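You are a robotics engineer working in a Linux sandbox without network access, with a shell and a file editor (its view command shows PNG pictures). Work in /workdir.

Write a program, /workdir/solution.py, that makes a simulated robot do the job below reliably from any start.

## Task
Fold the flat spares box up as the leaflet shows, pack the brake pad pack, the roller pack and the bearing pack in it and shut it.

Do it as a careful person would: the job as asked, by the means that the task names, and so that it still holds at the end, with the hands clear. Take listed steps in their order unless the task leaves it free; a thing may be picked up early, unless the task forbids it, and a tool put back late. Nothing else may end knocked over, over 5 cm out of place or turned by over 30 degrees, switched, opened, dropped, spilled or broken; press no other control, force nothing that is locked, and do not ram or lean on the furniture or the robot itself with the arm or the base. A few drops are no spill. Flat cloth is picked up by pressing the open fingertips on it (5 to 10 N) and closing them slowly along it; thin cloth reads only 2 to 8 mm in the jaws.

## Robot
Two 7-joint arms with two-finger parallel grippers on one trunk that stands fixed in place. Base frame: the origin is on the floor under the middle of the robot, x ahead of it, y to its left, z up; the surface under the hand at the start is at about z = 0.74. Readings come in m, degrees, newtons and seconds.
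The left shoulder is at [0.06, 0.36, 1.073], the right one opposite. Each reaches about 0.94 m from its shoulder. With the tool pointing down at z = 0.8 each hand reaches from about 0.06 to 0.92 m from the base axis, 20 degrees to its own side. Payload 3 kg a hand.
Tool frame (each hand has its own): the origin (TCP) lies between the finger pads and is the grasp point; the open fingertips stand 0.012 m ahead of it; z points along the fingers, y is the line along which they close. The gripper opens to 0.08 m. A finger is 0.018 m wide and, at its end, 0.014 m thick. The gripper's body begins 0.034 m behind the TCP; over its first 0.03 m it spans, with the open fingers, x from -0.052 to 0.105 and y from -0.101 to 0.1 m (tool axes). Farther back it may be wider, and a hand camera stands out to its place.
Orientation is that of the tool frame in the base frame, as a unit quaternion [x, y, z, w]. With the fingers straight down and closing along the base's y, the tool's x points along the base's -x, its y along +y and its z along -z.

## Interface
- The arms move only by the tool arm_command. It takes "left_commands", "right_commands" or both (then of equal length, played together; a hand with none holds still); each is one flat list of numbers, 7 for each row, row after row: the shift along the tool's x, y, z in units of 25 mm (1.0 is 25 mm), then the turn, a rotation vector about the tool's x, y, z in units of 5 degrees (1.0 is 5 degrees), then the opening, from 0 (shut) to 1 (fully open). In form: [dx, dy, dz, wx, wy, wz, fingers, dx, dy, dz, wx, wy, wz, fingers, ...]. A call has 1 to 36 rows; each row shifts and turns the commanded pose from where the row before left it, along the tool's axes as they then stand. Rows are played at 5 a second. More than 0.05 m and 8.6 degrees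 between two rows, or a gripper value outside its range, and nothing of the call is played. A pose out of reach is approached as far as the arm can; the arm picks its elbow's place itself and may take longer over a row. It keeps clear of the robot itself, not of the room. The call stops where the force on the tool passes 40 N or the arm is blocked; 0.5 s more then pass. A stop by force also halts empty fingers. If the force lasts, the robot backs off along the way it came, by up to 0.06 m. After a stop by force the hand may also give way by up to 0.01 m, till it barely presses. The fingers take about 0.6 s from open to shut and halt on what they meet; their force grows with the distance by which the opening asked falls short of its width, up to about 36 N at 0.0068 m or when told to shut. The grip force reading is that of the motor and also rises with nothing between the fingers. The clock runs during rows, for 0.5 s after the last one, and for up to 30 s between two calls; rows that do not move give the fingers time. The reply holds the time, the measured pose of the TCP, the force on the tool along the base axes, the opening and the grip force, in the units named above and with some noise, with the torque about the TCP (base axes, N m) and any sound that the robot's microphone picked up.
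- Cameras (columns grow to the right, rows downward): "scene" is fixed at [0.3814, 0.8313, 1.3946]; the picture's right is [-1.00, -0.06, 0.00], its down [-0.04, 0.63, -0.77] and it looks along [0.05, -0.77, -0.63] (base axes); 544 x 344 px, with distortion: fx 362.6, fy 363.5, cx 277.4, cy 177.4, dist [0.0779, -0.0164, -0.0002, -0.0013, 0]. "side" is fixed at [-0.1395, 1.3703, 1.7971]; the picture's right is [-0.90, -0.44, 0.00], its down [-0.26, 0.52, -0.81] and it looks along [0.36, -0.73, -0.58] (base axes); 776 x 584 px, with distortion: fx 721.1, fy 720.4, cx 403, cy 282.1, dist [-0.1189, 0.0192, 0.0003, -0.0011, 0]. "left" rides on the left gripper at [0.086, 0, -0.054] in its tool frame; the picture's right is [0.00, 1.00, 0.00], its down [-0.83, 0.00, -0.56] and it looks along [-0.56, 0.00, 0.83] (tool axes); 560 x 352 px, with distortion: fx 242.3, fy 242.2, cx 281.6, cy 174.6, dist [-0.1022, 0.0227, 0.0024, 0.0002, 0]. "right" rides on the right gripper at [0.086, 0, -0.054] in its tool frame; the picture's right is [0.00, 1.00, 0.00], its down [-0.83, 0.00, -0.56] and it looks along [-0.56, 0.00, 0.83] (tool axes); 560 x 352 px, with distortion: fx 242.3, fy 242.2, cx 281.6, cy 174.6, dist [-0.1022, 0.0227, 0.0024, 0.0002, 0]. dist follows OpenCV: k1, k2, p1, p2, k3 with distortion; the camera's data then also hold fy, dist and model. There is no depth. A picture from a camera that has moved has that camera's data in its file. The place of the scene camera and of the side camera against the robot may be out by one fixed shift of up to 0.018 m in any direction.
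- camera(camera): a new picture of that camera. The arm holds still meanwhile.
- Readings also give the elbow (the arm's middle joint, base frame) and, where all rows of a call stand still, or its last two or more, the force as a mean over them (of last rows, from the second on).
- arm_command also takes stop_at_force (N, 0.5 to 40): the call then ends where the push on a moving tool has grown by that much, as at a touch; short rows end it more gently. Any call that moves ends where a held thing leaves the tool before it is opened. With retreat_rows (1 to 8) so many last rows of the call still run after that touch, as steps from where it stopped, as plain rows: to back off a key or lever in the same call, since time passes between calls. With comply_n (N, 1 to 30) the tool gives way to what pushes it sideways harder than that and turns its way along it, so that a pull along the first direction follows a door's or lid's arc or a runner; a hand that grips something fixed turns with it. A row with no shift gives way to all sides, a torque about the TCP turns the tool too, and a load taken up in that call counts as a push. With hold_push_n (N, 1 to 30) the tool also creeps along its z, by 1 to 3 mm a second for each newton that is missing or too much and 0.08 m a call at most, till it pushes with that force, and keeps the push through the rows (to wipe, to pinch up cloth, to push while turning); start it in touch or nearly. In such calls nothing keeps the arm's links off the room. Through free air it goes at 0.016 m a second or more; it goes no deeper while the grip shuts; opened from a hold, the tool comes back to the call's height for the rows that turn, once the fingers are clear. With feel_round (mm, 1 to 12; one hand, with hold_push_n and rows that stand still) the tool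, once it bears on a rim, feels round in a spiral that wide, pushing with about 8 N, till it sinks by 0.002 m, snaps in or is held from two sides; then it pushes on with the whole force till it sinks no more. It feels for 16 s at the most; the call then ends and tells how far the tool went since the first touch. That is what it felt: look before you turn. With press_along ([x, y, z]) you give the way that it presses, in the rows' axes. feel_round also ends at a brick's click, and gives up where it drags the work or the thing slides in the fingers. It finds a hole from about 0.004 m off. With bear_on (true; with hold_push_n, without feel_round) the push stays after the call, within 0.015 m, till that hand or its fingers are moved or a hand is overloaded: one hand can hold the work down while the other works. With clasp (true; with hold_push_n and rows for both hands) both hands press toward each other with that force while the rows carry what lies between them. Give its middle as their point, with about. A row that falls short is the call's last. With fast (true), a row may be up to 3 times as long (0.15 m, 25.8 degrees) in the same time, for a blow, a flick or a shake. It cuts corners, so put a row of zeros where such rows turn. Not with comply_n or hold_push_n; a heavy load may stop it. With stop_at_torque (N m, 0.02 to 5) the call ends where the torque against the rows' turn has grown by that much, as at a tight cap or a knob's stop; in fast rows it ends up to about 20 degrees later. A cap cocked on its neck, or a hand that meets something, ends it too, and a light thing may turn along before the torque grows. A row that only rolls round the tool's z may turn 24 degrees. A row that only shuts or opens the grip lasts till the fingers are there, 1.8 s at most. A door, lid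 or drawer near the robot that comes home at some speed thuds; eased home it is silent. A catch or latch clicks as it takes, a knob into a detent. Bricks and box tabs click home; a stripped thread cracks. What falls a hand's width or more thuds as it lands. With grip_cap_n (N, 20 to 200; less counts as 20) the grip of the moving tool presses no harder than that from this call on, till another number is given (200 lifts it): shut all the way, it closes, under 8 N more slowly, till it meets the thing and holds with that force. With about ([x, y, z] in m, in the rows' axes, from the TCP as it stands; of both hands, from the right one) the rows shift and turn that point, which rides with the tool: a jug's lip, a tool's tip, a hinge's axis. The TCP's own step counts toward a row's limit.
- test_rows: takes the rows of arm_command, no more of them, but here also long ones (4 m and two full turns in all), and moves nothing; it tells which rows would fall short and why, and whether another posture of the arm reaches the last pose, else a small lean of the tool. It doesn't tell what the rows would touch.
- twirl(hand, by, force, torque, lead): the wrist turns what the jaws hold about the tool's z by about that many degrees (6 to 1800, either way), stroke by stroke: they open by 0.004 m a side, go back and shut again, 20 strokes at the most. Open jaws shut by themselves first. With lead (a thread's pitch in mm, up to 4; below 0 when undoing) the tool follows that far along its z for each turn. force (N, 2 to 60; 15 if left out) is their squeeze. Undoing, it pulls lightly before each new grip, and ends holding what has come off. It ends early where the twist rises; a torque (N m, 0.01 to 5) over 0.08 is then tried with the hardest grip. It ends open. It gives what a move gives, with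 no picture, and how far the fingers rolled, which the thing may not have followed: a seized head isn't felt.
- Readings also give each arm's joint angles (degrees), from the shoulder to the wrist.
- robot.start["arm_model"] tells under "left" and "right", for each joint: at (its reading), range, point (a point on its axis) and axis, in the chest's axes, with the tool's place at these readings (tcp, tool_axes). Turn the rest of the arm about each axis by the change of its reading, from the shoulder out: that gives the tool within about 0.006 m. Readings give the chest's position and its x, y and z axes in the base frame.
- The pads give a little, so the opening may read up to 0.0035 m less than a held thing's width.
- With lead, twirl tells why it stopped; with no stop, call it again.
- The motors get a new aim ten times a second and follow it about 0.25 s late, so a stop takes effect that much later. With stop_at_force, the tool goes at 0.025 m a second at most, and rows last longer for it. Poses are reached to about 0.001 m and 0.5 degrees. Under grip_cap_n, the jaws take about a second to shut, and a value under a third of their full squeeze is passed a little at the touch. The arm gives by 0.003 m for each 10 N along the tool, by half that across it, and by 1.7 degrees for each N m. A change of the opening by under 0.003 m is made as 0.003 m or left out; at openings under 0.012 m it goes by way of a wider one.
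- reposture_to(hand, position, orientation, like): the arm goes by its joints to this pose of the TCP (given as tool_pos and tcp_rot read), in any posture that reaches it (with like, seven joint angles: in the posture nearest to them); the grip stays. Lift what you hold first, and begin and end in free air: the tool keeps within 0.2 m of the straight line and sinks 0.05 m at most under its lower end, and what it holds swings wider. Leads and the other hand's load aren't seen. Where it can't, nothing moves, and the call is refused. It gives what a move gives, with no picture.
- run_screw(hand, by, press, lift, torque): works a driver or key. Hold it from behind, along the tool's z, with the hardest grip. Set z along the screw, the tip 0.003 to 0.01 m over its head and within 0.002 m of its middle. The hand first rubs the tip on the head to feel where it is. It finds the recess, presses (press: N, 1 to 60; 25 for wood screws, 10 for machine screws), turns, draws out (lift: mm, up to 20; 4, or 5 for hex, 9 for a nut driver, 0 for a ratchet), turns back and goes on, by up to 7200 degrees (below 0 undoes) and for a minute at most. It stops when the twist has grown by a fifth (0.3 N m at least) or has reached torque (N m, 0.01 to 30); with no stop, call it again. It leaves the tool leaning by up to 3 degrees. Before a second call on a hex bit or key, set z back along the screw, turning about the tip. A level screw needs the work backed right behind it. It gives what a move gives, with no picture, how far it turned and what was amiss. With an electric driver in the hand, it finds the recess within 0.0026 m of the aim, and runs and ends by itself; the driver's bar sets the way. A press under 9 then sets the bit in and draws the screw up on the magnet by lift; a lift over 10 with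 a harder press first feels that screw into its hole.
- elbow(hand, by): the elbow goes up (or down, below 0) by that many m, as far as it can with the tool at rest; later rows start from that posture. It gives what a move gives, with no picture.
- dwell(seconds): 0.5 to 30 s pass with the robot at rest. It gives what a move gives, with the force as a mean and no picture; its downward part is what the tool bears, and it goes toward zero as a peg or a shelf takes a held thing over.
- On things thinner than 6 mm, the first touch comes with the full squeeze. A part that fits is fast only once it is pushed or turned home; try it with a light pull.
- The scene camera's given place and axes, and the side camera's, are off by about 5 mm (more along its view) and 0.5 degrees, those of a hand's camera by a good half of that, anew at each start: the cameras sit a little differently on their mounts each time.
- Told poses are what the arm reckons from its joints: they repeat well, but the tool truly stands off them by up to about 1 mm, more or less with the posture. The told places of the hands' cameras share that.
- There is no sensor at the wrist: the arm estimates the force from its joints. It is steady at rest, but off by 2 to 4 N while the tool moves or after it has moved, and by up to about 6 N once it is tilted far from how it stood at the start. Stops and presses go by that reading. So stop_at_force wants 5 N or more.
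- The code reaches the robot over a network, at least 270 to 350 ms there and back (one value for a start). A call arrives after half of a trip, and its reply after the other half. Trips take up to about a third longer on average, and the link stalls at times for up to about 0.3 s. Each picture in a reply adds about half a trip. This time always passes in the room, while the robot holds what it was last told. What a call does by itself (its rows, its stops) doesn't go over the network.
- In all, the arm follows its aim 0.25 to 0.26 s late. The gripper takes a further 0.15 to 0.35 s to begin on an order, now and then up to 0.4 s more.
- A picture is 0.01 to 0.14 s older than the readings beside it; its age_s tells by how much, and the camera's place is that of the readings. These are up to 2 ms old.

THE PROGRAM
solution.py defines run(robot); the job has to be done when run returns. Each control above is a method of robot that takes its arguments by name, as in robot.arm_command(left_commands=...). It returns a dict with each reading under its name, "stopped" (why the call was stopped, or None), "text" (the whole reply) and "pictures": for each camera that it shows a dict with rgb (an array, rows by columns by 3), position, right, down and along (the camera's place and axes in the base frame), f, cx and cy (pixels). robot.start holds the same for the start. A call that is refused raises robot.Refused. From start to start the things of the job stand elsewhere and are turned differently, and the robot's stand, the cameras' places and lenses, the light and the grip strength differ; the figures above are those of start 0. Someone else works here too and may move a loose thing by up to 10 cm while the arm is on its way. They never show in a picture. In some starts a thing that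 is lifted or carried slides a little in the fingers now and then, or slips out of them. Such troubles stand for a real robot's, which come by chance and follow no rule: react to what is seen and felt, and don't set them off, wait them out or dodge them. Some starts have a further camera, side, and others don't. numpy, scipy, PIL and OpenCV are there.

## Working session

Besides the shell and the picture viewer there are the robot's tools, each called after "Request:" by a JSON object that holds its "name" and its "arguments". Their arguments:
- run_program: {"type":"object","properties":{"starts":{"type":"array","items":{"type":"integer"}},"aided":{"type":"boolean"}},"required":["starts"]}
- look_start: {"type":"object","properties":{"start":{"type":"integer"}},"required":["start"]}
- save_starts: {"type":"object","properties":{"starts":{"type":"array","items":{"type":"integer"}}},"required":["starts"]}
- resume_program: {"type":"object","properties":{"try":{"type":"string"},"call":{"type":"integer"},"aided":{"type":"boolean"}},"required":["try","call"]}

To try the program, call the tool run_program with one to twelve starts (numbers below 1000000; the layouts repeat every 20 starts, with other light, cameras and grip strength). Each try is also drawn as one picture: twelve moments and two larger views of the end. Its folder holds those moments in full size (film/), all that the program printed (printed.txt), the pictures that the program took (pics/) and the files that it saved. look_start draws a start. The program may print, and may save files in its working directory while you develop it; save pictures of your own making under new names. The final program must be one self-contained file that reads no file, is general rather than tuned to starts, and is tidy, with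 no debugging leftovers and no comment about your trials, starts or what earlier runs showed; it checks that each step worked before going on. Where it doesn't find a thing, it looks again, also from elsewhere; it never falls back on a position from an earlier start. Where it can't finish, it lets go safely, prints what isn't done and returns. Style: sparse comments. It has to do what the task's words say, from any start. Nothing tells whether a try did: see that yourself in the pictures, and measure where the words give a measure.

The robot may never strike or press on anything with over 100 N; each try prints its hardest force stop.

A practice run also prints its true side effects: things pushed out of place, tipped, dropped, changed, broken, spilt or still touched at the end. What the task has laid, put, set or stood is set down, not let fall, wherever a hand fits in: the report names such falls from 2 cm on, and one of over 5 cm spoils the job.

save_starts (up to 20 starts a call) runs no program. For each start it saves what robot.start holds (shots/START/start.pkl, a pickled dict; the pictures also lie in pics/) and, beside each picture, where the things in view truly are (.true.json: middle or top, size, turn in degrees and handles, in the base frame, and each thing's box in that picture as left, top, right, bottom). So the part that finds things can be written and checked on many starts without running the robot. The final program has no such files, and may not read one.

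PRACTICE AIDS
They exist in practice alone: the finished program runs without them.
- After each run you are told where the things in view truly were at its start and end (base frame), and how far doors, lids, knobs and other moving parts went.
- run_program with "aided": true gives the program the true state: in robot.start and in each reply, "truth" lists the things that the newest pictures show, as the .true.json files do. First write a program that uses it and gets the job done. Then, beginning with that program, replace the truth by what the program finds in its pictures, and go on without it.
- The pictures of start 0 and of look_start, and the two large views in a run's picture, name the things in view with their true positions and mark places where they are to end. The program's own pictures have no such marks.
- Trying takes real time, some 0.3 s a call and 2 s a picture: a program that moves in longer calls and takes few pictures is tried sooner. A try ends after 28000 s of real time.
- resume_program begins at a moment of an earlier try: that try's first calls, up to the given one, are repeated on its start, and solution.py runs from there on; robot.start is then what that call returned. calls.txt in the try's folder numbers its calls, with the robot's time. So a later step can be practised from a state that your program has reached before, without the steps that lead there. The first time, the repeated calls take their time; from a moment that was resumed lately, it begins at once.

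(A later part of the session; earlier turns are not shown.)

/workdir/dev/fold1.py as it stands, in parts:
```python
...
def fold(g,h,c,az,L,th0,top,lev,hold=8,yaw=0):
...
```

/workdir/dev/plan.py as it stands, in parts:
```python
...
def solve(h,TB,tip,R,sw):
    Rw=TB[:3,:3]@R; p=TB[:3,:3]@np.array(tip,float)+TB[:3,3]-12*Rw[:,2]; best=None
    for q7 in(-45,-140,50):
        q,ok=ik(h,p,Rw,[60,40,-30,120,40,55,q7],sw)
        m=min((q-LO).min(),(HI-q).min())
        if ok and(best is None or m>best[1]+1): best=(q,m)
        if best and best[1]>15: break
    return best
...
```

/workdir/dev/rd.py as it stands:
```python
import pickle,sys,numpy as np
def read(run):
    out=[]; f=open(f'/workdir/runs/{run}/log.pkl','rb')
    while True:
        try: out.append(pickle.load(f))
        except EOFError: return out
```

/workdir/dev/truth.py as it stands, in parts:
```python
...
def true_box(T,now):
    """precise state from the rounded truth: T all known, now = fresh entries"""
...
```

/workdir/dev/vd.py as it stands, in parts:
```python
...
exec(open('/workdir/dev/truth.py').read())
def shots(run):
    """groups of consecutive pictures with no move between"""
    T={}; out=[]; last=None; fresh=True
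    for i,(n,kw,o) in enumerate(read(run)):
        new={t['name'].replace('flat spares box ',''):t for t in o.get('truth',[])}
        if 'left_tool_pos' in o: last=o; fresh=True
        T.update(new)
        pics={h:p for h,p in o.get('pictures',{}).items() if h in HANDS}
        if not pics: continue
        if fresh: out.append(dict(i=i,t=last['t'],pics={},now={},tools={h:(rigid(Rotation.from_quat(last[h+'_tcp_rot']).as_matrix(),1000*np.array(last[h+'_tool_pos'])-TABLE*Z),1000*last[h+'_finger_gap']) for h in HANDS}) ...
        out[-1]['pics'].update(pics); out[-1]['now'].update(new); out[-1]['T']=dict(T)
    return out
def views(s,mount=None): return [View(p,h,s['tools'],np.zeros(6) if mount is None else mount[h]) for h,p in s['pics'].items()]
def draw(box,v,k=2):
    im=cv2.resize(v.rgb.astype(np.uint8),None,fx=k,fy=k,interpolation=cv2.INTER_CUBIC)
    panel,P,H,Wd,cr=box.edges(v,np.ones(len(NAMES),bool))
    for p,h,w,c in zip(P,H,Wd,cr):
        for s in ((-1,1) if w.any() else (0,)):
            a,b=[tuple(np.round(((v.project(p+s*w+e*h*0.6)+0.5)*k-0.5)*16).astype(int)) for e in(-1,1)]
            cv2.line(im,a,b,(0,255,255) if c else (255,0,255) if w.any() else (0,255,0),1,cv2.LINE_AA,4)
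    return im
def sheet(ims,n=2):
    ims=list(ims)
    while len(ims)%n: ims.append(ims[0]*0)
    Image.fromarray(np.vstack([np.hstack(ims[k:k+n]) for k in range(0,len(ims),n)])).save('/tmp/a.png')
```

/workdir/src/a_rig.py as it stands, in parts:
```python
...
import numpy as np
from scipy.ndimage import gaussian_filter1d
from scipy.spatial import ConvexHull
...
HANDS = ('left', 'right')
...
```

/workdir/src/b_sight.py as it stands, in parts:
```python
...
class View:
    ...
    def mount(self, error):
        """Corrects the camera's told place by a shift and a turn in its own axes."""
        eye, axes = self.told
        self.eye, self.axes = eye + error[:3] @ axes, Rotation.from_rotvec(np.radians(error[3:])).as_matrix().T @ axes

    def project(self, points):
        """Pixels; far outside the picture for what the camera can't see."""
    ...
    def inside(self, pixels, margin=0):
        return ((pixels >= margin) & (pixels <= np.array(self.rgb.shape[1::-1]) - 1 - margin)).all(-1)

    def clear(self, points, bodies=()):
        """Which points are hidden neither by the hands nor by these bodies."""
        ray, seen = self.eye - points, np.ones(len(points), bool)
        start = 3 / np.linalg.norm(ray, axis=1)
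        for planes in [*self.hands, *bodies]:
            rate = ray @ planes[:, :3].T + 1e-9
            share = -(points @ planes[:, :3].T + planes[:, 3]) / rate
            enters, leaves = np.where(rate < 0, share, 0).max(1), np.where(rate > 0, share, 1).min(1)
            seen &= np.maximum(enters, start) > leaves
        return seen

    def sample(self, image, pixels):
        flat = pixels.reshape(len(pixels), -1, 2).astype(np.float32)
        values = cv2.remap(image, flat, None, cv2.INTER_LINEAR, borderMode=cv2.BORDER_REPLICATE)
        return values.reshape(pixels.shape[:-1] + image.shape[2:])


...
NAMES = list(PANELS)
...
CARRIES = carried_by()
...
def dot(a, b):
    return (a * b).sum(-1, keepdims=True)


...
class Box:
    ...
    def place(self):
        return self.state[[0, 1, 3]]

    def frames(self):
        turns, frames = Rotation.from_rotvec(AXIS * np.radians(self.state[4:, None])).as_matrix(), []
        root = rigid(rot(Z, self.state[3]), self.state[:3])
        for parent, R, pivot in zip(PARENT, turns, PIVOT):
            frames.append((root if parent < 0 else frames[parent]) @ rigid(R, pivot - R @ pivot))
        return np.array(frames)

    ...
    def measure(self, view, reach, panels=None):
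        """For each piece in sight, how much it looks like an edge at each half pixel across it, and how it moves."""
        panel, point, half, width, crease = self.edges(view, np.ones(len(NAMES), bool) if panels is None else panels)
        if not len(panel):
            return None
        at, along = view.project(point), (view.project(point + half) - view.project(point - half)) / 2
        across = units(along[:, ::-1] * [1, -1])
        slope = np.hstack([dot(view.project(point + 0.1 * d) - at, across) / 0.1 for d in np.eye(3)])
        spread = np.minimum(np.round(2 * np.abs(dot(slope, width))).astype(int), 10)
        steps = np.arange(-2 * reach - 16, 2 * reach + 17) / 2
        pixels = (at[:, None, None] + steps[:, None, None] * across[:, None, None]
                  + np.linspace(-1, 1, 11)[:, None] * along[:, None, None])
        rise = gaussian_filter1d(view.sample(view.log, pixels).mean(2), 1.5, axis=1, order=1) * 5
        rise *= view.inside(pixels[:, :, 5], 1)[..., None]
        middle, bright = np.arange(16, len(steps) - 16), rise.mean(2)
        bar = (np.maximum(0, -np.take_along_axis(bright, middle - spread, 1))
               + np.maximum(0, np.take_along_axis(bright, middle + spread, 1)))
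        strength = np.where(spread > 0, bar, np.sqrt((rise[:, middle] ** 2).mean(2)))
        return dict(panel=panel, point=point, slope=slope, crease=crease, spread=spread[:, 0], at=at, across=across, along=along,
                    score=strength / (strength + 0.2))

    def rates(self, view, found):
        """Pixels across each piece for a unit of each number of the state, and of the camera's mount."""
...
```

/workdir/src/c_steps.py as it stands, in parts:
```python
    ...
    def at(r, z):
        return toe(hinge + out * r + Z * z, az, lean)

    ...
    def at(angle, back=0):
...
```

View /tmp/a.png

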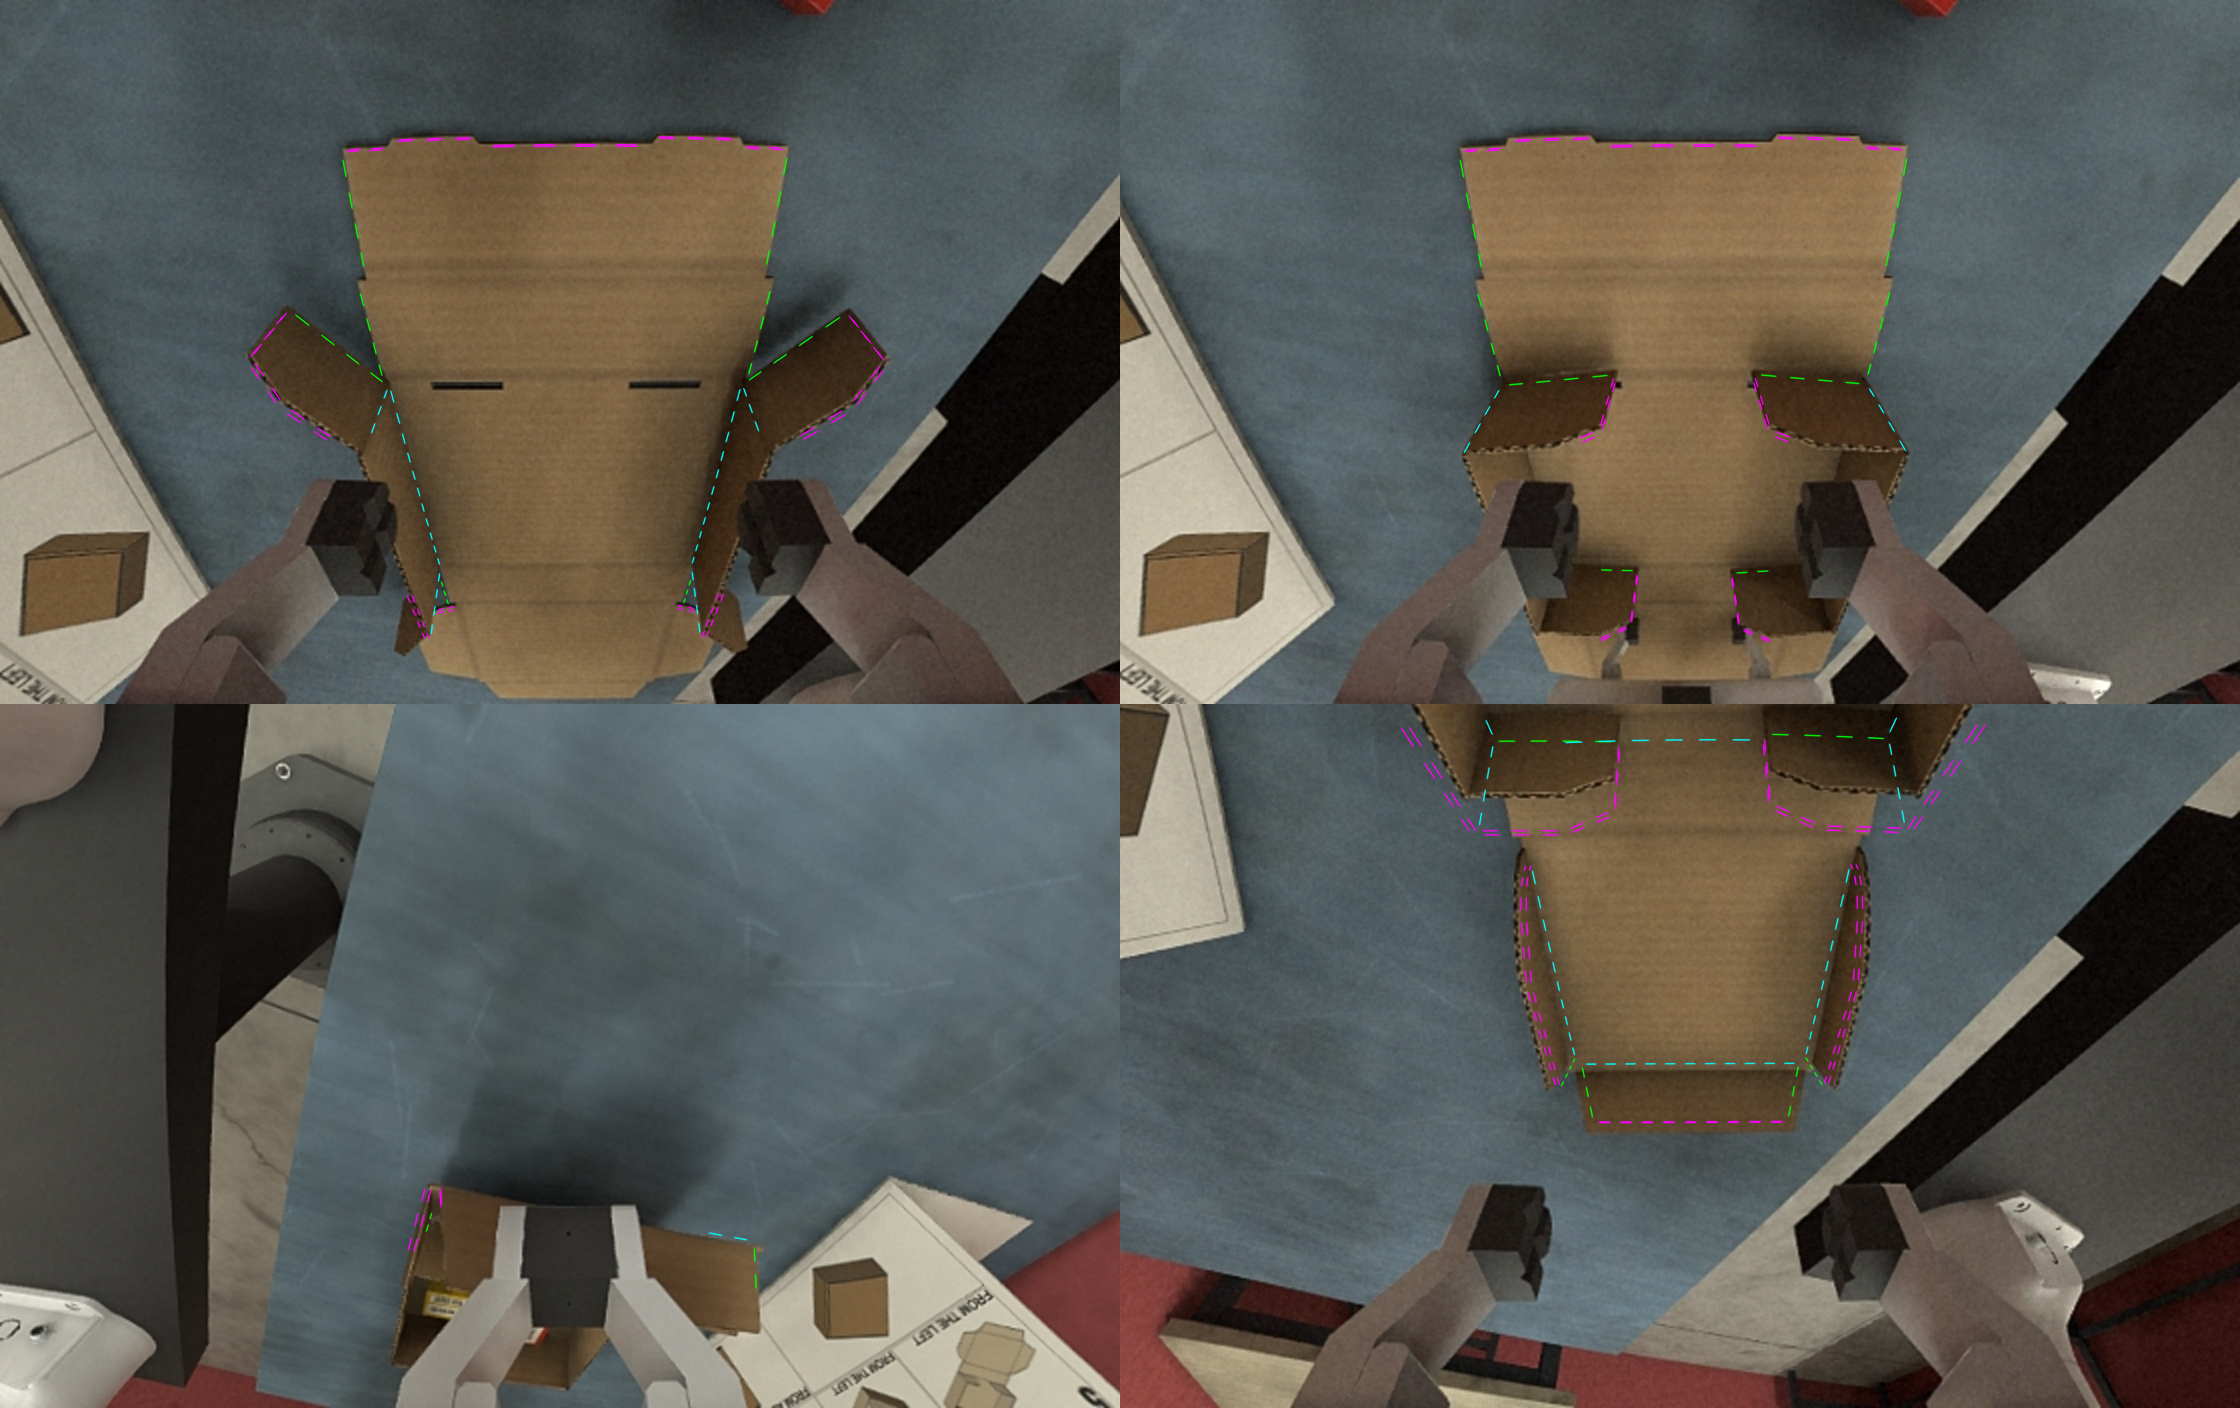

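```bash
cd /workdir && sed -i 's/FINGER = solid.*/FINGER = solid(np.vstack([block((-11, 11), (-2, 15), (14,)), block((-12, 12), (-2, 28), (-22, -40))]))/' src/b_sight.py && cat >> src/b_sight.py <<'E'

    def shift(self, views, panels, reach):
        """Tries all places within reach."""
        span = np.arange(-reach, reach + 0.1)
        tried = np.array(np.meshgrid(span, span, 0, np.arange(-reach, reach + 0.1, 2) / 4)).reshape(4, -1).T
        total = -0.002 * (tried ** 2).sum(1)
        for view in views:
            found = self.measure(view, 30, panels)
            if found:
                score = maximum_filter1d(found['score'], 3, axis=1)
                offsets = np.clip(np.round(2 * self.rates(view, found)[0][:, :4] @ tried.T), -60, 60).astype(int)
                total += np.take_along_axis(score, offsets + 60, 1).sum(0)
        self.state[:4] += tried[total.argmax()]

    def sweep(self, views, name, angles, panels):
        """Tries these angles for one fold."""
        panels, totals = panels & CARRIES[NAMES.index(name)], []
        for self[name] in angles:
            found = [self.measure(view, 1, panels) for view in views]
            totals.append(sum((f['score'].max(1) - 0.45) @ np.where(f['crease'], 0.5, 1) for f in found if f))
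        self[name] = angles[np.argmax(totals)]
        self.totals = np.array(totals)

    def refine(self, views, mounts, slack, reaches=(5, 4, 3, 2, 2)):
        """Least squares for the state and the cameras' mounts; slack says how far each number may be out."""
        n, prior = len(self.state), self.state.copy()
        known = block_diag(np.diag(1 / slack ** 2), mounts.known, np.diag(np.tile(1 / WOBBLE ** 2, len(views))))
        change = np.zeros(len(known))
        for reach in reaches:
            H, pull, hits = known.copy(), -known @ change, np.zeros((2, len(NAMES)))
            for k, view in enumerate(views):
                shared, own = n + 6 * HANDS.index(view.hand) + np.arange(6), n + 12 + 6 * k + np.arange(6)
                view.mount(mounts.error[shared - n] + change[shared] + change[own])
                found = self.measure(view, reach)
                if not found:
                    continue
                offset, score = peaks(found['score'], reach)
                J = np.zeros((len(offset), len(known)))
                J[:, :n], J[:, shared] = self.rates(view, found)
                J[:, own] = J[:, shared]
                noise = (0.4 + 0.3 * (found['slope'] ** 2).sum(1)) * np.where(found['crease'], 6, 1)
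                weight = np.clip(4 * score - 1.2, 0, 1) / (noise + (4 * offset / reach) ** 2 / 3)
                H += J.T * weight @ J
                pull += J.T @ (weight * offset)
                cut = ~found['crease']
                np.add.at(hits, (0, found['panel']), cut)
                np.add.at(hits, (1, found['panel']), cut & (score > 0.4) & (np.abs(offset) < 1.5))
                view.found = dict(found, offset=offset, peak=score, weight=weight)
            change += np.linalg.solve(H, pull)
            self.state = prior + change[:n]
        spread = np.linalg.inv(H)
        self.doubt, (self.in_sight, self.matched) = np.sqrt(np.diag(spread))[:n], hits
        return Mounts(mounts.error + change[n:n + 12], spread[n:n + 12, n:n + 12])


def peaks(score, reach):
    """The offset in pixels and the height of the best peak near the middle of each row."""
    steps, rows = np.arange(-2 * reach, 2 * reach + 1) / 2, np.arange(len(score))
    inner = score[:, 1:-1]
    tops = inner * (inner >= score[:, :-2]) * (inner >= score[:, 2:])
    best = (tops * (1 - 0.3 * (steps[1:-1] / reach) ** 2)).argmax(1)
    a, b, c = [score[rows, best + k] for k in range(3)]
    return steps[best + 1] + np.clip(0.25 * (c - a) / np.maximum(2 * b - a - c, 1e-6), -0.25, 0.25), tops[rows, best]


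WOBBLE = np.array([0.4, 0.4, 0.4, 0.1, 0.1, 0.1])


class Mounts:
    """How the two hand cameras sit, against what they tell, and how well that is known."""

    def __init__(self, error=np.zeros(12), spread=np.diag(np.tile([2, 2, 3.5, 0.3, 0.3, 0.3], 2) ** 2)):
        self.error, self.known = error, np.linalg.inv(spread)

    def __getitem__(self, hand):
        return self.error.reshape(2, 6)[HANDS.index(hand)]
E
python3 - <<'E'
s=open('/workdir/src/a_rig.py').read()
s=s.replace("from scipy.ndimage import gaussian_filter1d","from scipy.linalg import block_diag\nfrom scipy.ndimage import gaussian_filter1d, maximum_filter1d")
open('/workdir/src/a_rig.py','w').write(s)
E
cat > /tmp/v1.py <<'E'
exec(open('/workdir/dev/vd.py').read())
import time
S=shots('063_start2')
s=S[4]; B=true_box(s['T'],s['now']); print(B.state,B.res); print([(n,t.get('pivot')) for n,t in s['now'].items()])
S=shots('056_start2')
B=true_box(S[0]['T'],S[0]['now']); t0=B.state.copy()
V=views(S[0])+views(S[1]); M=Mounts(); t=time.time()
B.state[:2]+=[5,-4]; B.state[3]+=1.5; B.state[4:]=0
B.shift(V,np.ones(15,bool),10); print(B.state-t0,time.time()-t)
M=B.refine(V,M,np.r_[10,10,0.5,3,np.full(15,0.3)]); print(B.state-t0,time.time()-t); np.set_printoptions(precision=2); print(M.error,np.sqrt(np.diag(np.linalg.inv(M.known)))); print(B.doubt[:4],B.in_sight,B.matched)
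for v in V:
    f=v.found; o=f['offset'][f['peak']>.4]; print(v.hand,len(o),o.std(),np.median(abs(o)),np.median(f['peak']))
E
python3 /tmp/v1.py
```

```text
[542.5  -3.5   0.   25.4  38.9  88.9  88.9  87.9  91.6   0.    0.    0.   79.7  99.4  -5.5  -0.5  90.   88.3  62.3] [ 22.  -46.5   2.5  -4.8  10.3  -1.7  -5.   10.3  -1.7  -3.3   7.5 -21.8  -6.1  12.1   6.7  -3.6   7.6   0.4  -6.3  12.5   6.7  -3.3   7.5 -14.2  -3.3   7.2  -5.7  -4.3   7.3 -14.2  23.6 -48.6  11.4
  -5.7  12.8   6.7   0.4   5.9   0.   -0. ]
[('flat spares box', None), ('brake pad pack', None), ('inside', None), ('roller pack', None), ('bearing pack', None), ('wall top', [0.559, -0.038, 0.881]), ('right back ear', [0.587, 0.117, 0.766]), ('left back ear', [0.421, 0.038, 0.766]), ('lid flap', [0.416, 0.262, 0.741]), ('right side', [0.623, 0.041, 0.789]), ('back wall', [0.509, 0.067, 0.741]), ('left side', [0.458, -0.038, 0.789]), ('right lid wing', [0.53, 0.226, 0.742]), ('lid', [0.486, 0.115, 0.742]), ('left lid wing', [0.373, 0.151, 0.742]), ('inner wall', [0.556, -0.033, 0.878])]
[-1.  -2.   0.   0.  -0.1  0.   0.   0.   0.   0.   0.   0.  -0.6  0.   0.1  0.  -0.2 -0.3 -0.3] 0.0627284049987793
[ 0.8  1.1 -0.1 -0.1  0.   0.  -0.   0.1  0.2  0.1  0.   0.2 -0.5  0.1  0.  -0.  -0.2 -0.3 -0.3] 0.15301132202148438
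[ 0.02 -1.01  2.    0.25  0.18  0.1  -0.9   2.26  0.64 -0.25  0.01  0.03] [1.   0.64 0.59 0.1  0.14 0.16 0.82 0.73 0.58 0.1  0.15 0.15]
[0.43 0.5  0.48 0.18] [ 0. 44. 35. 48. 48. 48. 33. 30.  0. 64. 32.  0. 59. 38. 39.] [ 0. 44. 35. 48. 48. 48. 32. 30.  0. 64. 32.  0. 59. 38. 39.]
right 137 0.3538968301750032 0.19145150482654572 0.6467181
left 128 0.2780720700289858 0.15195001661777496 0.6569982
left 129 0.3692472690944495 0.18803590536117554 0.7284637
right 123 0.39544141831510965 0.16634288430213928 0.6670932
```

```bash
cd /workdir && sed -i 's/^def shots(run):/def shots(run,T=None):/; s/    T={}; out=\[\]; last=None; fresh=True/    T=dict(T or {}); out=[]; last=None; fresh=True/' dev/vd.py && cat >> src/b_sight.py <<'E'


def fit(box, views, mounts, loose, reach=10):
    """Follows the box to what the views show; loose gives the range of each fold that may have changed much."""
    unsure = CARRIES[[NAMES.index(name) for name in loose]].any(0)
    box.shift(views, ~unsure, reach)
    for k, (name, (low, high)) in enumerate(loose.items()):
        later = CARRIES[[NAMES.index(n) for n in list(loose)[k + 1:]]].any(0)
        box.sweep(views, name, np.arange(low, high + 1, 1.5), ~later)
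    slack = np.r_[3, 3, 0.3, 1, np.where(np.abs(box.state[4:]) < 4, 0.7, 3)]
    return box.refine(views, mounts, slack)
E
cat > /tmp/v1.py <<'E'
exec(open('/workdir/dev/vd.py').read())
import time
S=shots('056_start2')
B=true_box(S[0]['T'],S[0]['now']); B.state[4:]=0
M=B.refine(views(S[0])+views(S[1]),Mounts(),np.r_[10,10,0.5,3,np.full(15,0.3)])
for run in('060','062','063','064','065'): S+=shots(run+'_start2',S[-1]['T'])
prev=true_box(S[1]['T'],S[1]['now'])
for k,s in enumerate(S[2:],2):
    T=true_box(s['T'],s['now']); V=views(s,M); t=time.time()
    loose={n:(max(-50,T[n]-60) if 'ear' in n else -2,min(T[n]+50,120)) for n in NAMES if abs(T[n]-prev[n])>6}
    if np.abs(T.place()-prev.place()).max()>12: B.state[[0,1,3]]=T.place()+[4,-3,1]
    fit(B,V,M,loose); d=B.state-T.state
    print(k,''.join(h[0] for h in s['pics']),'%.1fs'%(time.time()-t),d[:4],'+-',B.doubt[[0,1,3]],'%d/%d'%(B.matched.sum(),B.in_sight.sum()),'res %.1f'%np.abs(T.res).max(),'|',' '.join('%s%s %.0f%+.1f(%.1f)'%('*'*(n in loose),''.join(w[0] for w in n.split()),T[n],d[4+i],B.doubt[4+i]) for i,n in enumerate(NAMES) if n in loose or abs(d[4+i])>2.5))
    bad=np.abs(d[4:])>6; B.state[4:][bad]=T.state[4:][bad]
    if np.abs(d[:4]).max()>4: B.state[:4]=T.state[:4]
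    prev=T
E
python3 /tmp/v1.py
```

```text
2 l 0.1s [ 0.9  1.2 -0.1  1.2] +- [2.1 1.5 0.7] 18/24 res 0.8 | *fs 12-0.4(1.0)
3 lr 0.4s [ 1.   0.8  0.  -0.1] +- [0.7 0.8 0.2] 98/103 res 0.6 | *fs 94-1.7(0.6) *fbe -35+0.5(0.8) *ffe -38+1.7(0.9)
4 lr 0.0s [ 0.9  0.6  0.1 -0.1] +- [0.7 0.9 0.2] 85/85 res 0.7 | 
5 r 0.1s [-3.   2.   0.1 -0.3] +- [2.4 2.  0.7] 13/13 res 0.6 | *ns 12+2.1(1.6)
6 lr 0.3s [ 0.8  0.2  0.1 -0. ] +- [0.7 0.9 0.2] 81/81 res 0.7 | *ns 95-1.6(0.6) *nbe -42+0.2(1.0) *nfe -42+0.9(0.8)
7 lr 0.1s [ 0.6  1.8  0.2 -0.1] +- [0.6 0.6 0.2] 147/149 res 0.9 | 
8 lr 0.3s [ 0.8  1.   0.3 -0.2] +- [0.7 0.7 0.2] 83/90 res 0.7 | *ns 88-1.1(0.4) *nbe 91-0.2(0.9)
9 lr 0.2s [ 0.5  1.2  0.3 -0. ] +- [0.6 0.7 0.2] 83/98 res 0.7 | fs 89+3.8(0.4) *fbe 94+3.3(0.9)
10 lr 0.1s [ 1.   1.3  0.3 -0.1] +- [0.7 0.8 0.2] 99/104 res 0.7 | 
11 lr 0.2s [0.7 1.5 0.4 0.2] +- [0.6 1.  0.2] 64/71 res 0.7 | fs 87+3.7(0.4) *ffe 81+0.2(1.1)
12 lr 0.2s [ 0.7  1.4  0.5 -0.1] +- [0.7 0.7 0.2] 67/79 res 0.7 | *nfe 81-0.1(0.8)
13 r 0.0s [ 0.2  0.8  0.5 -0.3] +- [3.  2.9 0.5] 6/6 res 0.8 | *fw 10+0.6(1.6) wt 3-2.6(0.7)
14 lr 0.2s [ 0.5  1.7  0.5 -0. ] +- [0.8 0.9 0.2] 79/81 res 1.1 | fs 87-2.7(0.6) *fw 43+3.4(0.5) wt 5-4.4(0.6)
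15 lr 0.6s [ 1.   0.2  0.5 -0.2] +- [0.9 1.2 0.3] 43/62 res 0.8 | ffe 87-6.2(1.6) *nfe 87-38.1(1.2) *fw 52+2.4(1.0) *wt 54+40.8(2.1) *iw 49+43.6(2.1)
16 lr 0.3s [1.5 0.5 0.4 0. ] +- [1.4 1.7 0.5] 10/10 res 0.9 | ns 88+3.7(1.2) fbe 89+4.9(2.9) nbe 93-2.5(2.8) *fw 90+0.4(1.9) wt 59-5.3(3.0) *iw 121-122.6(0.7)
17 lr 0.4s [1.3 0.3 0.5 0.2] +- [0.6 0.9 0.2] 44/58 res 0.9 | ns 89+3.2(0.4) nfe 90-3.1(1.3) *wt 83-55.2(3.0) *iw 96-84.4(3.0)
18 lr 0.4s [ 1.2  0.4  0.3 -0.1] +- [0.8 0.8 0.2] 179/192 res 0.6 | *b 34+0.1(0.3) ns 89+4.3(0.5) ffe 87-3.0(2.0) nfe 90-3.1(3.0) wt 80+3.4(2.1)
19 lr 0.1s [ 1.   0.5  0.3 -0.1] +- [0.8 0.8 0.2] 105/110 res 0.7 | ffe 87-4.3(1.7) nfe 90-3.1(3.0) wt 80+3.1(2.2)
20 r 0.1s [-1.3  1.4  0.3 -0.1] +- [2.7 2.4 0.7] 3/3 res 0.7 | ffe 87-4.3(3.0) nfe 90-3.1(3.0) wt 80+3.1(3.0) *nw 11+1.6(2.4)
21 lr 0.2s [ 1.1  0.8  0.3 -0. ] +- [0.9 0.8 0.2] 72/75 res 0.6 | ffe 87-4.3(3.0) nfe 90-3.1(3.0) wt 80+3.2(3.0) *nw 88-0.2(0.8)
22 lr 0.0s [ 0.8  0.1  0.4 -0.1] +- [1.1 0.8 0.2] 62/64 res 0.7 | ffe 87-4.3(3.0) nfe 90-3.1(3.0) wt 80+3.2(3.0)
23 l 0.1s [ 0.1 -0.7  0.4  0.2] +- [2.  2.  0.7] 9/9 res 0.9 | ffe 87-4.3(3.0) nfe 90-3.1(3.0) wt 80+3.2(3.0) *fw 12-0.8(1.6)
24 lr 0.2s [ 0.4 -0.1  0.4 -0.1] +- [1.1 0.8 0.2] 64/66 res 0.7 | ffe 87-4.3(3.0) nfe 90-3.1(3.0) wt 80+3.2(3.0) *fw 90-0.3(0.7)
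25 lr 0.1s [ 0.9  0.2  0.4 -0. ] +- [1.  0.7 0.2] 130/136 res 1.2 | ffe 87-4.3(3.0) nfe 90-3.1(3.0) wt 80+3.2(3.0)
26 lr 0.1s [ 0.9  0.4  0.3 -0. ] +- [1.  0.7 0.2] 129/137 res 1.2 | ffe 87-4.3(3.0) nfe 90-3.1(3.0) wt 80+3.2(3.0)
27 lr 0.0s [1.5 1.4 0.3 0. ] +- [1.1 0.7 0.2] 46/52 res 0.7 | ffe 87-4.3(3.0) nfe 90-3.1(3.0) wt 80+3.2(3.0)
28 l 0.1s [1.2 1.9 0.3 0. ] +- [2.  1.5 0.4] 9/9 res 0.6 | ffe 87-4.3(3.0) nfe 90-3.1(3.0) wt 80+3.3(3.0) *f 10+0.4(1.9)
29 lr 0.2s [ 0.2  1.3  0.3 -0. ] +- [1.2 0.8 0.3] 37/40 res 1.0 | ffe 87-4.3(3.0) nfe 90-3.1(3.0) wt 80+3.3(3.0) *f 62-0.8(0.9)
30 lr 0.1s [ 0.   1.2  0.2 -0.1] +- [1.  0.8 0.2] 104/106 res 0.9 | ffe 87-4.3(3.0) nfe 90-3.1(3.0) wt 80+3.3(3.0)
31 lr 0.4s [ 0.4 -0.3  0.3 -0. ] +- [0.8 0.9 0.2] 56/62 res 0.8 | *b 0+0.1(0.3) ns 89+4.1(0.6) ffe 90-6.0(0.7) nfe 90-3.2(0.8) wt 78+4.7(3.0) iw 101-3.9(3.0) *bw 32-1.3(0.6)
32 r 0.0s [ 1.2 -0.4  0.3 -0.3] +- [1.1 1.2 0.4] 24/37 res 0.9 | nbe 92-2.5(2.4) ffe 90-4.4(1.8) nfe 90-5.4(1.8) wt 78+4.4(2.8) iw 101-3.9(3.0)
33 r 0.0s [ 4.  -0.1  0.3 -0.3] +- [2.9 2.4 0.8] 5/9 res 0.9 | fs 89+2.9(1.9) ns 89+3.1(1.8) nbe 92-2.5(3.0) ffe 90-5.6(2.6) nfe 90-6.4(2.7) wt 78+4.4(3.0) iw 101-3.9(3.0)
34 r 0.0s [0.4 1.  0.2 0.1] +- [0.9 0.8 0.2] 51/55 res 0.7 | ns 89+3.9(0.7) ffe 90-5.3(0.8) wt 78+4.4(3.0) iw 101-3.9(3.0)
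35 r 0.0s [ 1.7 -0.1  0.2 -0.4] +- [1.4 2.  0.9] 5/7 res 0.9 | ns 89+3.9(3.0) ffe 90-5.6(2.5) wt 78+4.4(3.0) iw 101-3.9(3.0)
36 r 0.0s [ 1.7 -0.1  0.2 -0.4] +- [3. 3. 1.] 0/0 res 0.9 | ns 89+3.9(3.0) ffe 90-5.6(3.0) wt 78+4.4(3.0) iw 101-3.9(3.0)
37 r 0.0s [ 1.1  0.7  0.2 -0.1] +- [0.8 0.9 0.2] 65/72 res 0.8 | ns 89+2.9(0.4) ffe 90-5.6(3.0) wt 78+4.5(2.2) iw 101-3.7(2.1)
38 r 0.0s [ 0.8 -0.6  0.2 -0. ] +- [1.3 1.8 0.4] 19/28 res 0.9 | nbe 92-2.6(2.5) ffe 90-6.5(1.8) nfe 90-3.7(2.1) wt 78+4.4(2.8) iw 101-3.7(3.0)
39 r 0.0s [1.5 0.8 0.2 0. ] +- [3.  2.6 1. ] 1/4 res 0.9 | ns 89+4.1(1.7) nbe 92-2.6(3.0) nfe 90-5.0(2.7) wt 78+4.4(3.0) iw 101-3.7(3.0)
40 rl 0.0s [ 0.4  0.9  0.2 -0. ] +- [0.9 0.9 0.2] 61/66 res 1.1 | ns 89+4.0(0.6) nfe 90-5.0(3.0) wt 78+4.4(3.0) iw 101-3.7(3.0)
41 lr 0.0s [ 0.2  0.8  0.2 -0.1] +- [0.9 0.9 0.2] 60/66 res 1.1 | ns 89+4.0(0.6) nfe 90-5.0(3.0) wt 78+4.4(3.0) iw 101-3.7(3.0)
42 r 0.0s [ 0.6  0.7  0.2 -0.1] +- [0.8 0.9 0.6] 13/29 res 1.1 | ns 89+4.5(1.7) nfe 90-5.4(2.4) wt 78+4.2(2.8) iw 101-3.7(3.0)
43 r 0.1s [ 0.8  0.6  0.2 -0.3] +- [0.8 0.9 0.6] 15/30 res 1.0 | fs 89+2.5(1.4) ns 89+4.9(1.8) nfe 90-5.7(2.6) wt 78+4.1(2.8) iw 101-3.7(3.0) *bw 83-85.1(0.7) *l 6-8.1(0.7)
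44 r 0.1s [ 0.8  0.8  0.2 -0.5] +- [0.8 0.9 0.6] 14/28 res 0.8 | fs 89+4.2(1.6) ns 89+4.2(1.8) ffe 90-3.0(2.3) nfe 90-5.3(2.6) wt 78+4.2(2.8) iw 101-3.9(3.0) *bw 90-92.5(0.7) *l 34-36.0(0.7)
45 r 0.1s [ 0.7  0.8  0.2 -0. ] +- [0.8 0.9 0.3] 37/51 res 1.1 | fs 89+5.2(1.1) ns 89+4.8(1.1) ffe 90-3.5(1.9) nfe 90-4.7(2.0) wt 78+3.8(2.7) iw 101-4.0(3.0) *l 51-0.6(1.9)
46 r 0.1s [ 0.8  1.2  0.2 -0.1] +- [0.8 0.9 0.3] 44/60 res 0.9 | fs 89+5.3(1.1) ns 89+5.1(1.1) ffe 90-3.1(1.9) nfe 90-3.7(1.9) wt 78+3.7(2.7) iw 101-4.0(3.0) *l 63+0.7(1.4)
47 lr 0.1s [ 0.7  0.4  0.2 -0. ] +- [0.7 0.8 0.3] 45/62 res 1.0 | fs 89+5.5(1.2) ns 89+5.2(1.1) ffe 90-3.8(2.0) nfe 90-3.8(2.0) wt 78+3.5(2.7) iw 101-4.0(3.0)
48 r 0.0s [0.2 0.8 0.3 0.6] +- [0.8 0.8 0.3] 61/100 res 0.8 | fs 89+4.8(0.8) ns 89+4.5(0.7) fbe 90-2.6(2.4) ffe 90-3.7(1.2) nfe 90-3.1(1.1) wt 78+3.4(2.7) iw 101-4.0(3.0)
49 r 0.3s [0.6 0.8 0.3 0.1] +- [0.8 0.8 0.4] 24/44 res 1.4 | fs 89+4.6(0.9) ns 89+4.7(0.9) nfe 90-3.8(1.2) wt 78+3.2(2.7) iw 101-4.0(3.0) bw 85+2.9(1.6) *l 71+20.5(1.8) *f 83+9.1(3.0)
50 r 0.1s [ 0.7  0.7  0.4 -0.1] +- [0.8 0.8 0.4] 38/77 res 1.4 | fs 89+4.9(0.9) ns 89+4.7(0.9) ffe 90-3.0(1.2) nfe 90-4.3(1.3) wt 78+2.8(2.6) iw 101-4.0(3.0) bw 85+3.3(1.6) *f 107-42.7(1.7)
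51 r 0.2s [ 0.6  0.5  0.4 -0.2] +- [0.8 0.8 0.4] 31/69 res 0.9 | fs 89+6.2(1.3) ns 89+5.0(1.5) ffe 90-4.8(1.5) nfe 90-3.8(1.9) wt 78+2.9(2.6) iw 101-4.0(3.0) *l 81-8.2(1.5) *f 99-50.8(1.7)
52 r 0.1s [0.4 1.1 0.3 0. ] +- [0.9 1.  0.5] 29/41 res 1.0 | ns 89+5.1(2.0) ffe 90-3.2(1.9) nfe 90-3.9(2.4) wt 78+2.9(3.0) iw 101-4.0(3.0) *f 92-57.8(1.3)
53 r 0.0s [ 1.   0.4  0.3 -0.6] +- [0.9 0.9 0.6] 21/36 res 0.8 | ns 89+5.0(1.2) nfe 90-4.3(1.7) iw 101-4.0(3.0) l 87-5.8(1.6)
54 r 0.0s [ 0.9  0.5  0.3 -0.4] +- [0.9 0.9 0.5] 19/36 res 0.5 | ns 89+3.9(1.0) nfe 90-4.4(1.6) iw 101-4.0(3.0) l 91-9.9(2.2) f 89+3.2(3.0)
55 r 0.0s [0.5 0.4 0.3 0.3] +- [0.9 0.9 0.5] 29/41 res 0.4 | ns 90+4.8(0.8) nfe 90-3.7(1.7) iw 101-4.0(3.0) f 89+3.2(3.0)
56 r 0.0s [0.6 0.3 0.2 0.3] +- [0.9 0.9 0.5] 22/32 res 0.5 | ns 90+4.4(1.1) nfe 90-3.8(1.8) iw 101-4.0(3.0) f 89+3.1(3.0)
57 r 0.0s [ 0.5 -0.1  0.2  0.5] +- [0.9 0.9 0.5] 24/32 res 0.5 | ns 90+4.5(1.0) nfe 90-3.4(1.8) iw 101-4.0(3.0) f 89+3.1(3.0)
```

```bash
cd /workdir && cat > /tmp/v2.py <<'E'
exec(open('/workdir/dev/vd.py').read())
S=shots('056_start2')
B=true_box(S[0]['T'],S[0]['now']); B.state[4:]=0
M=B.refine(views(S[0])+views(S[1]),Mounts(),np.r_[10,10,0.5,3,np.full(15,0.3)])
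for run in('060','062','063','064','065'): S+=shots(run+'_start2',S[-1]['T'])
def crop(k,h,c,w=(120,90),z=5,true=True):
    s=S[k]; T=true_box(s['T'],s['now']); T.state[:2]+=0.8; v=[v for v in views(s,M) if v.hand[0]==h][0]
    a=draw(T,v,z); b=cv2.resize(np.clip(v.rgb*1.5,0,255).astype(np.uint8),None,fx=z,fy=z,interpolation=cv2.INTER_CUBIC)
    u,vv=v.project((T.frames()[0]@np.r_[c,1])[:3]); x0=int(np.clip(u-w[0]/2,0,560-w[0]))*z; y0=int(np.clip(vv-w[1]/2,0,352-w[1]))*z
    return [i[y0:y0+w[1]*z,x0:x0+w[0]*z] for i in (a,b)]
if __name__=='__main__':
    sheet(crop(37,'r',[-80,-60,35])+crop(17,'r',[-80,-60,35]))
E
python3 /tmp/v2.py
```

```text
(no output)
```

View /tmp/a.png

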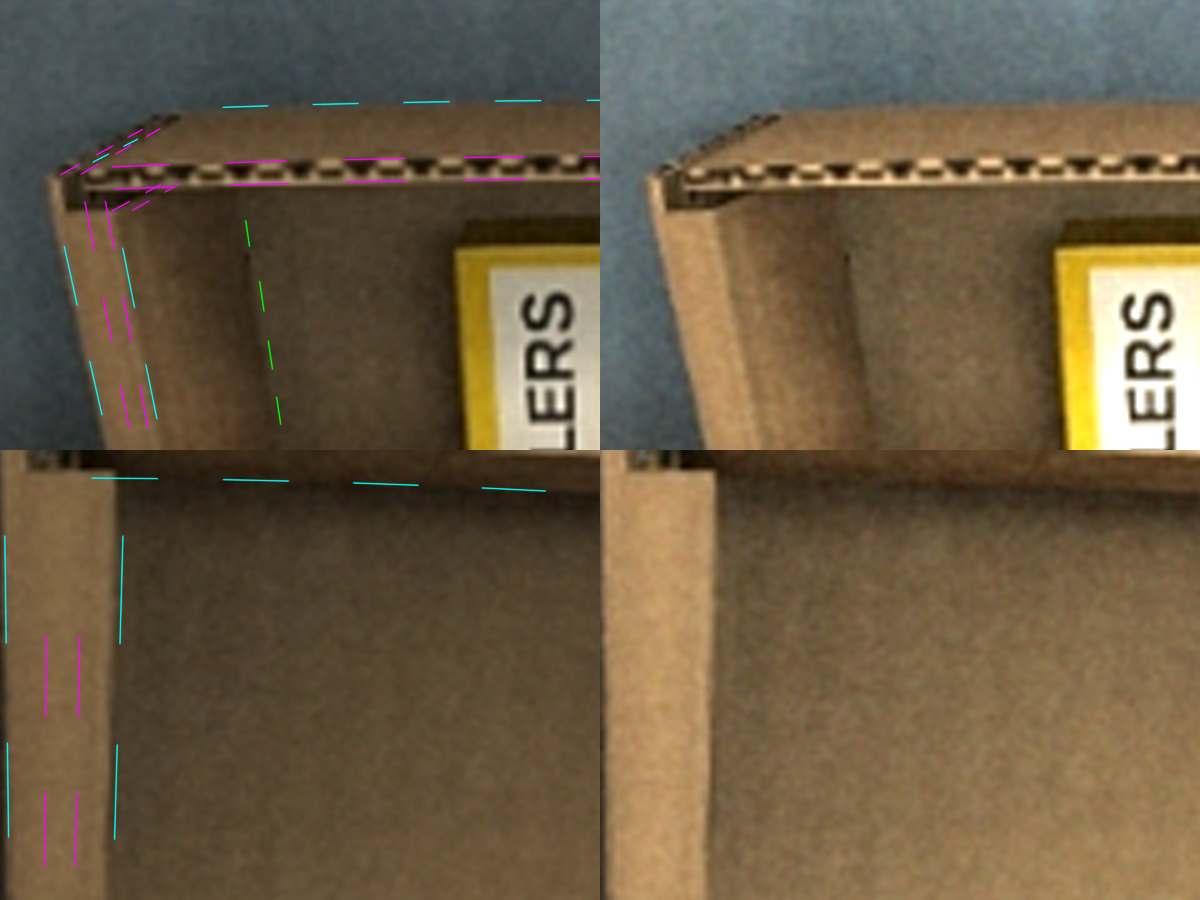

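```bash
cd /workdir && python3 - <<'E'
s=open('src/b_sight.py').read()
s=s.replace("start = 3 / np.linalg.norm(ray, axis=1)","start = 0.5 / np.linalg.norm(ray, axis=1)")
a=s.index("        pixels = (at[:, None, None]"); b=s.index("        return dict(panel=panel")
s=s[:a]+'''        pixels = (at[:, None, None] + steps[:, None, None] * across[:, None, None]
                  + np.linspace(-1, 1, 15)[:, None] * along[:, None, None])
        patch, shown = view.sample(view.log, pixels), view.inside(pixels[:, :, 7], 1)
        rise = gaussian_filter1d(patch.mean(2), 1.5, axis=1, order=1) * 5 * shown[..., None]
        # A fluted face shows as a bar that is dark, at least in its holes.
        grey = patch.mean(3)
        dark = gaussian_filter1d(grey.mean(2) - KSTD * grey.std(2), 1.5, axis=1, order=1) * 5 * shown
        middle = np.arange(16, len(steps) - 16)
        down, up = [np.maximum(0, sign * np.take_along_axis(dark, middle + sign * spread, 1)) for sign in (-1, 1)]
        bar = down + up + KMIN * np.minimum(down, up)
        strength = np.where(spread > 0, bar, np.sqrt((rise[:, middle] ** 2).mean(2)))
'''+s[b:]
s=s.replace("np.round(2 * np.abs(dot(slope, width)))","np.round(KW * np.abs(dot(slope, width)))")
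s=s.replace("WOBBLE =","KSTD, KMIN, KW = 1.3, 0, 2\nWOBBLE =")
open('src/b_sight.py','w').write(s)
E
cat > /tmp/v3.py <<'E'
exec(open('/workdir/dev/vd.py').read())
S=shots('056_start2')
for run in('060','062','063'): S+=shots(run+'_start2',S[-1]['T'])
D=[(true_box(s['T'],s['now']),views(s)) for k,s in enumerate(S) if k not in(15,16)]
def calib():
    e=np.zeros(12)
    for reach in(4,3,2,2):
        H=np.eye(12)*0.05; b=-H@e; out=[]
        for B,V in D:
            for v in V:
                k=6*HANDS.index(v.hand); v.mount(e[k:k+6]); f=B.measure(v,reach)
                if not f: continue
                o,sc=peaks(f['score'],reach); J=B.rates(v,f)[1]; w=np.clip(4*sc-1.2,0,1)/(0.4+0.3*(f['slope']**2).sum(1)+(4*o/reach)**2/3)*np.where(f['crease'],0.1,1)
                H[k:k+6,k:k+6]+=J.T*w@J; b[k:k+6]+=J.T@(w*o)
        e+=np.linalg.solve(H,b)
    return e
def stats(e):
    out=[]
    for B,V in D:
        for v in V:
            k=6*HANDS.index(v.hand); v.mount(e[k:k+6]); f=B.measure(v,5)
            if not f: continue
            o,sc=peaks(f['score'],5); mm=o/np.linalg.norm(f['slope'],axis=1)
            out+=list(zip(mm,sc,f['crease'],f['spread'],f['point'][:,2]>10))
    o=np.array(out); r=''
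    for n,m in(('crease',o[:,2]==1),('plain',(o[:,2]==0)&(o[:,3]==0)),('flat bar',(o[:,3]>0)&(o[:,4]==0)),('up bar',(o[:,3]>0)&(o[:,4]==1))):
        g=m&(o[:,1]>.3); r+=' | %s n%d good %.2f med %.2f p90 %.2f sc %.2f'%(n,m.sum(),g.sum()/m.sum(),np.median(abs(o[g,0])),np.percentile(abs(o[g,0]),90),np.median(o[m,1]))
    return r
np.set_printoptions(precision=2)
e=calib(); print(e)
for KSTD,KMIN,KW in((0,0,2),(1.3,0,2),(1.3,2,2),(2,0,2),(2,2,2),(1.3,0,1.6),(2,2,1.6),(3,2,1.6)): print(KSTD,KMIN,KW,stats(e))
E
python3 /tmp/v3.py
```

```text
[-1.22 -0.54  2.82  0.23  0.3   0.04  0.04  0.79 -0.15 -0.37 -0.07 -0.01]
0 0 2  | crease n1203 good 0.97 med 0.44 p90 1.63 sc 0.65 | plain n1539 good 0.99 med 0.48 p90 1.26 sc 0.65 | flat bar n396 good 0.98 med 0.42 p90 0.95 sc 0.84 | up bar n845 good 1.00 med 0.64 p90 2.01 sc 0.78
1.3 0 2  | crease n1203 good 0.97 med 0.44 p90 1.63 sc 0.65 | plain n1539 good 0.99 med 0.48 p90 1.26 sc 0.65 | flat bar n396 good 1.00 med 0.42 p90 0.94 sc 0.86 | up bar n845 good 1.00 med 0.56 p90 1.43 sc 0.85
1.3 2 2  | crease n1203 good 0.97 med 0.44 p90 1.63 sc 0.65 | plain n1539 good 0.99 med 0.48 p90 1.26 sc 0.65 | flat bar n396 good 1.00 med 0.39 p90 0.99 sc 0.91 | up bar n845 good 1.00 med 0.54 p90 1.44 sc 0.89
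2 0 2  | crease n1203 good 0.97 med 0.44 p90 1.63 sc 0.65 | plain n1539 good 0.99 med 0.48 p90 1.26 sc 0.65 | flat bar n396 good 1.00 med 0.42 p90 0.95 sc 0.87 | up bar n845 good 1.00 med 0.54 p90 1.39 sc 0.87
2 2 2  | crease n1203 good 0.97 med 0.44 p90 1.63 sc 0.65 | plain n1539 good 0.99 med 0.48 p90 1.26 sc 0.65 | flat bar n396 good 1.00 med 0.40 p90 1.00 sc 0.92 | up bar n845 good 1.00 med 0.53 p90 1.41 sc 0.92
1.3 0 1.6  | crease n1203 good 0.97 med 0.44 p90 1.63 sc 0.65 | plain n1583 good 0.99 med 0.49 p90 1.30 sc 0.65 | flat bar n375 good 1.00 med 0.46 p90 0.98 sc 0.86 | up bar n822 good 1.00 med 0.52 p90 1.41 sc 0.86
2 2 1.6  | crease n1203 good 0.97 med 0.44 p90 1.63 sc 0.65 | plain n1583 good 0.99 med 0.49 p90 1.30 sc 0.65 | flat bar n375 good 1.00 med 0.40 p90 0.99 sc 0.92 | up bar n822 good 1.00 med 0.52 p90 1.37 sc 0.93
3 2 1.6  | crease n1203 good 0.97 med 0.44 p90 1.63 sc 0.65 | plain n1583 good 0.99 med 0.49 p90 1.30 sc 0.65 | flat bar n375 good 1.00 med 0.40 p90 0.97 sc 0.92 | up bar n822 good 1.00 med 0.53 p90 1.37 sc 0.95
```

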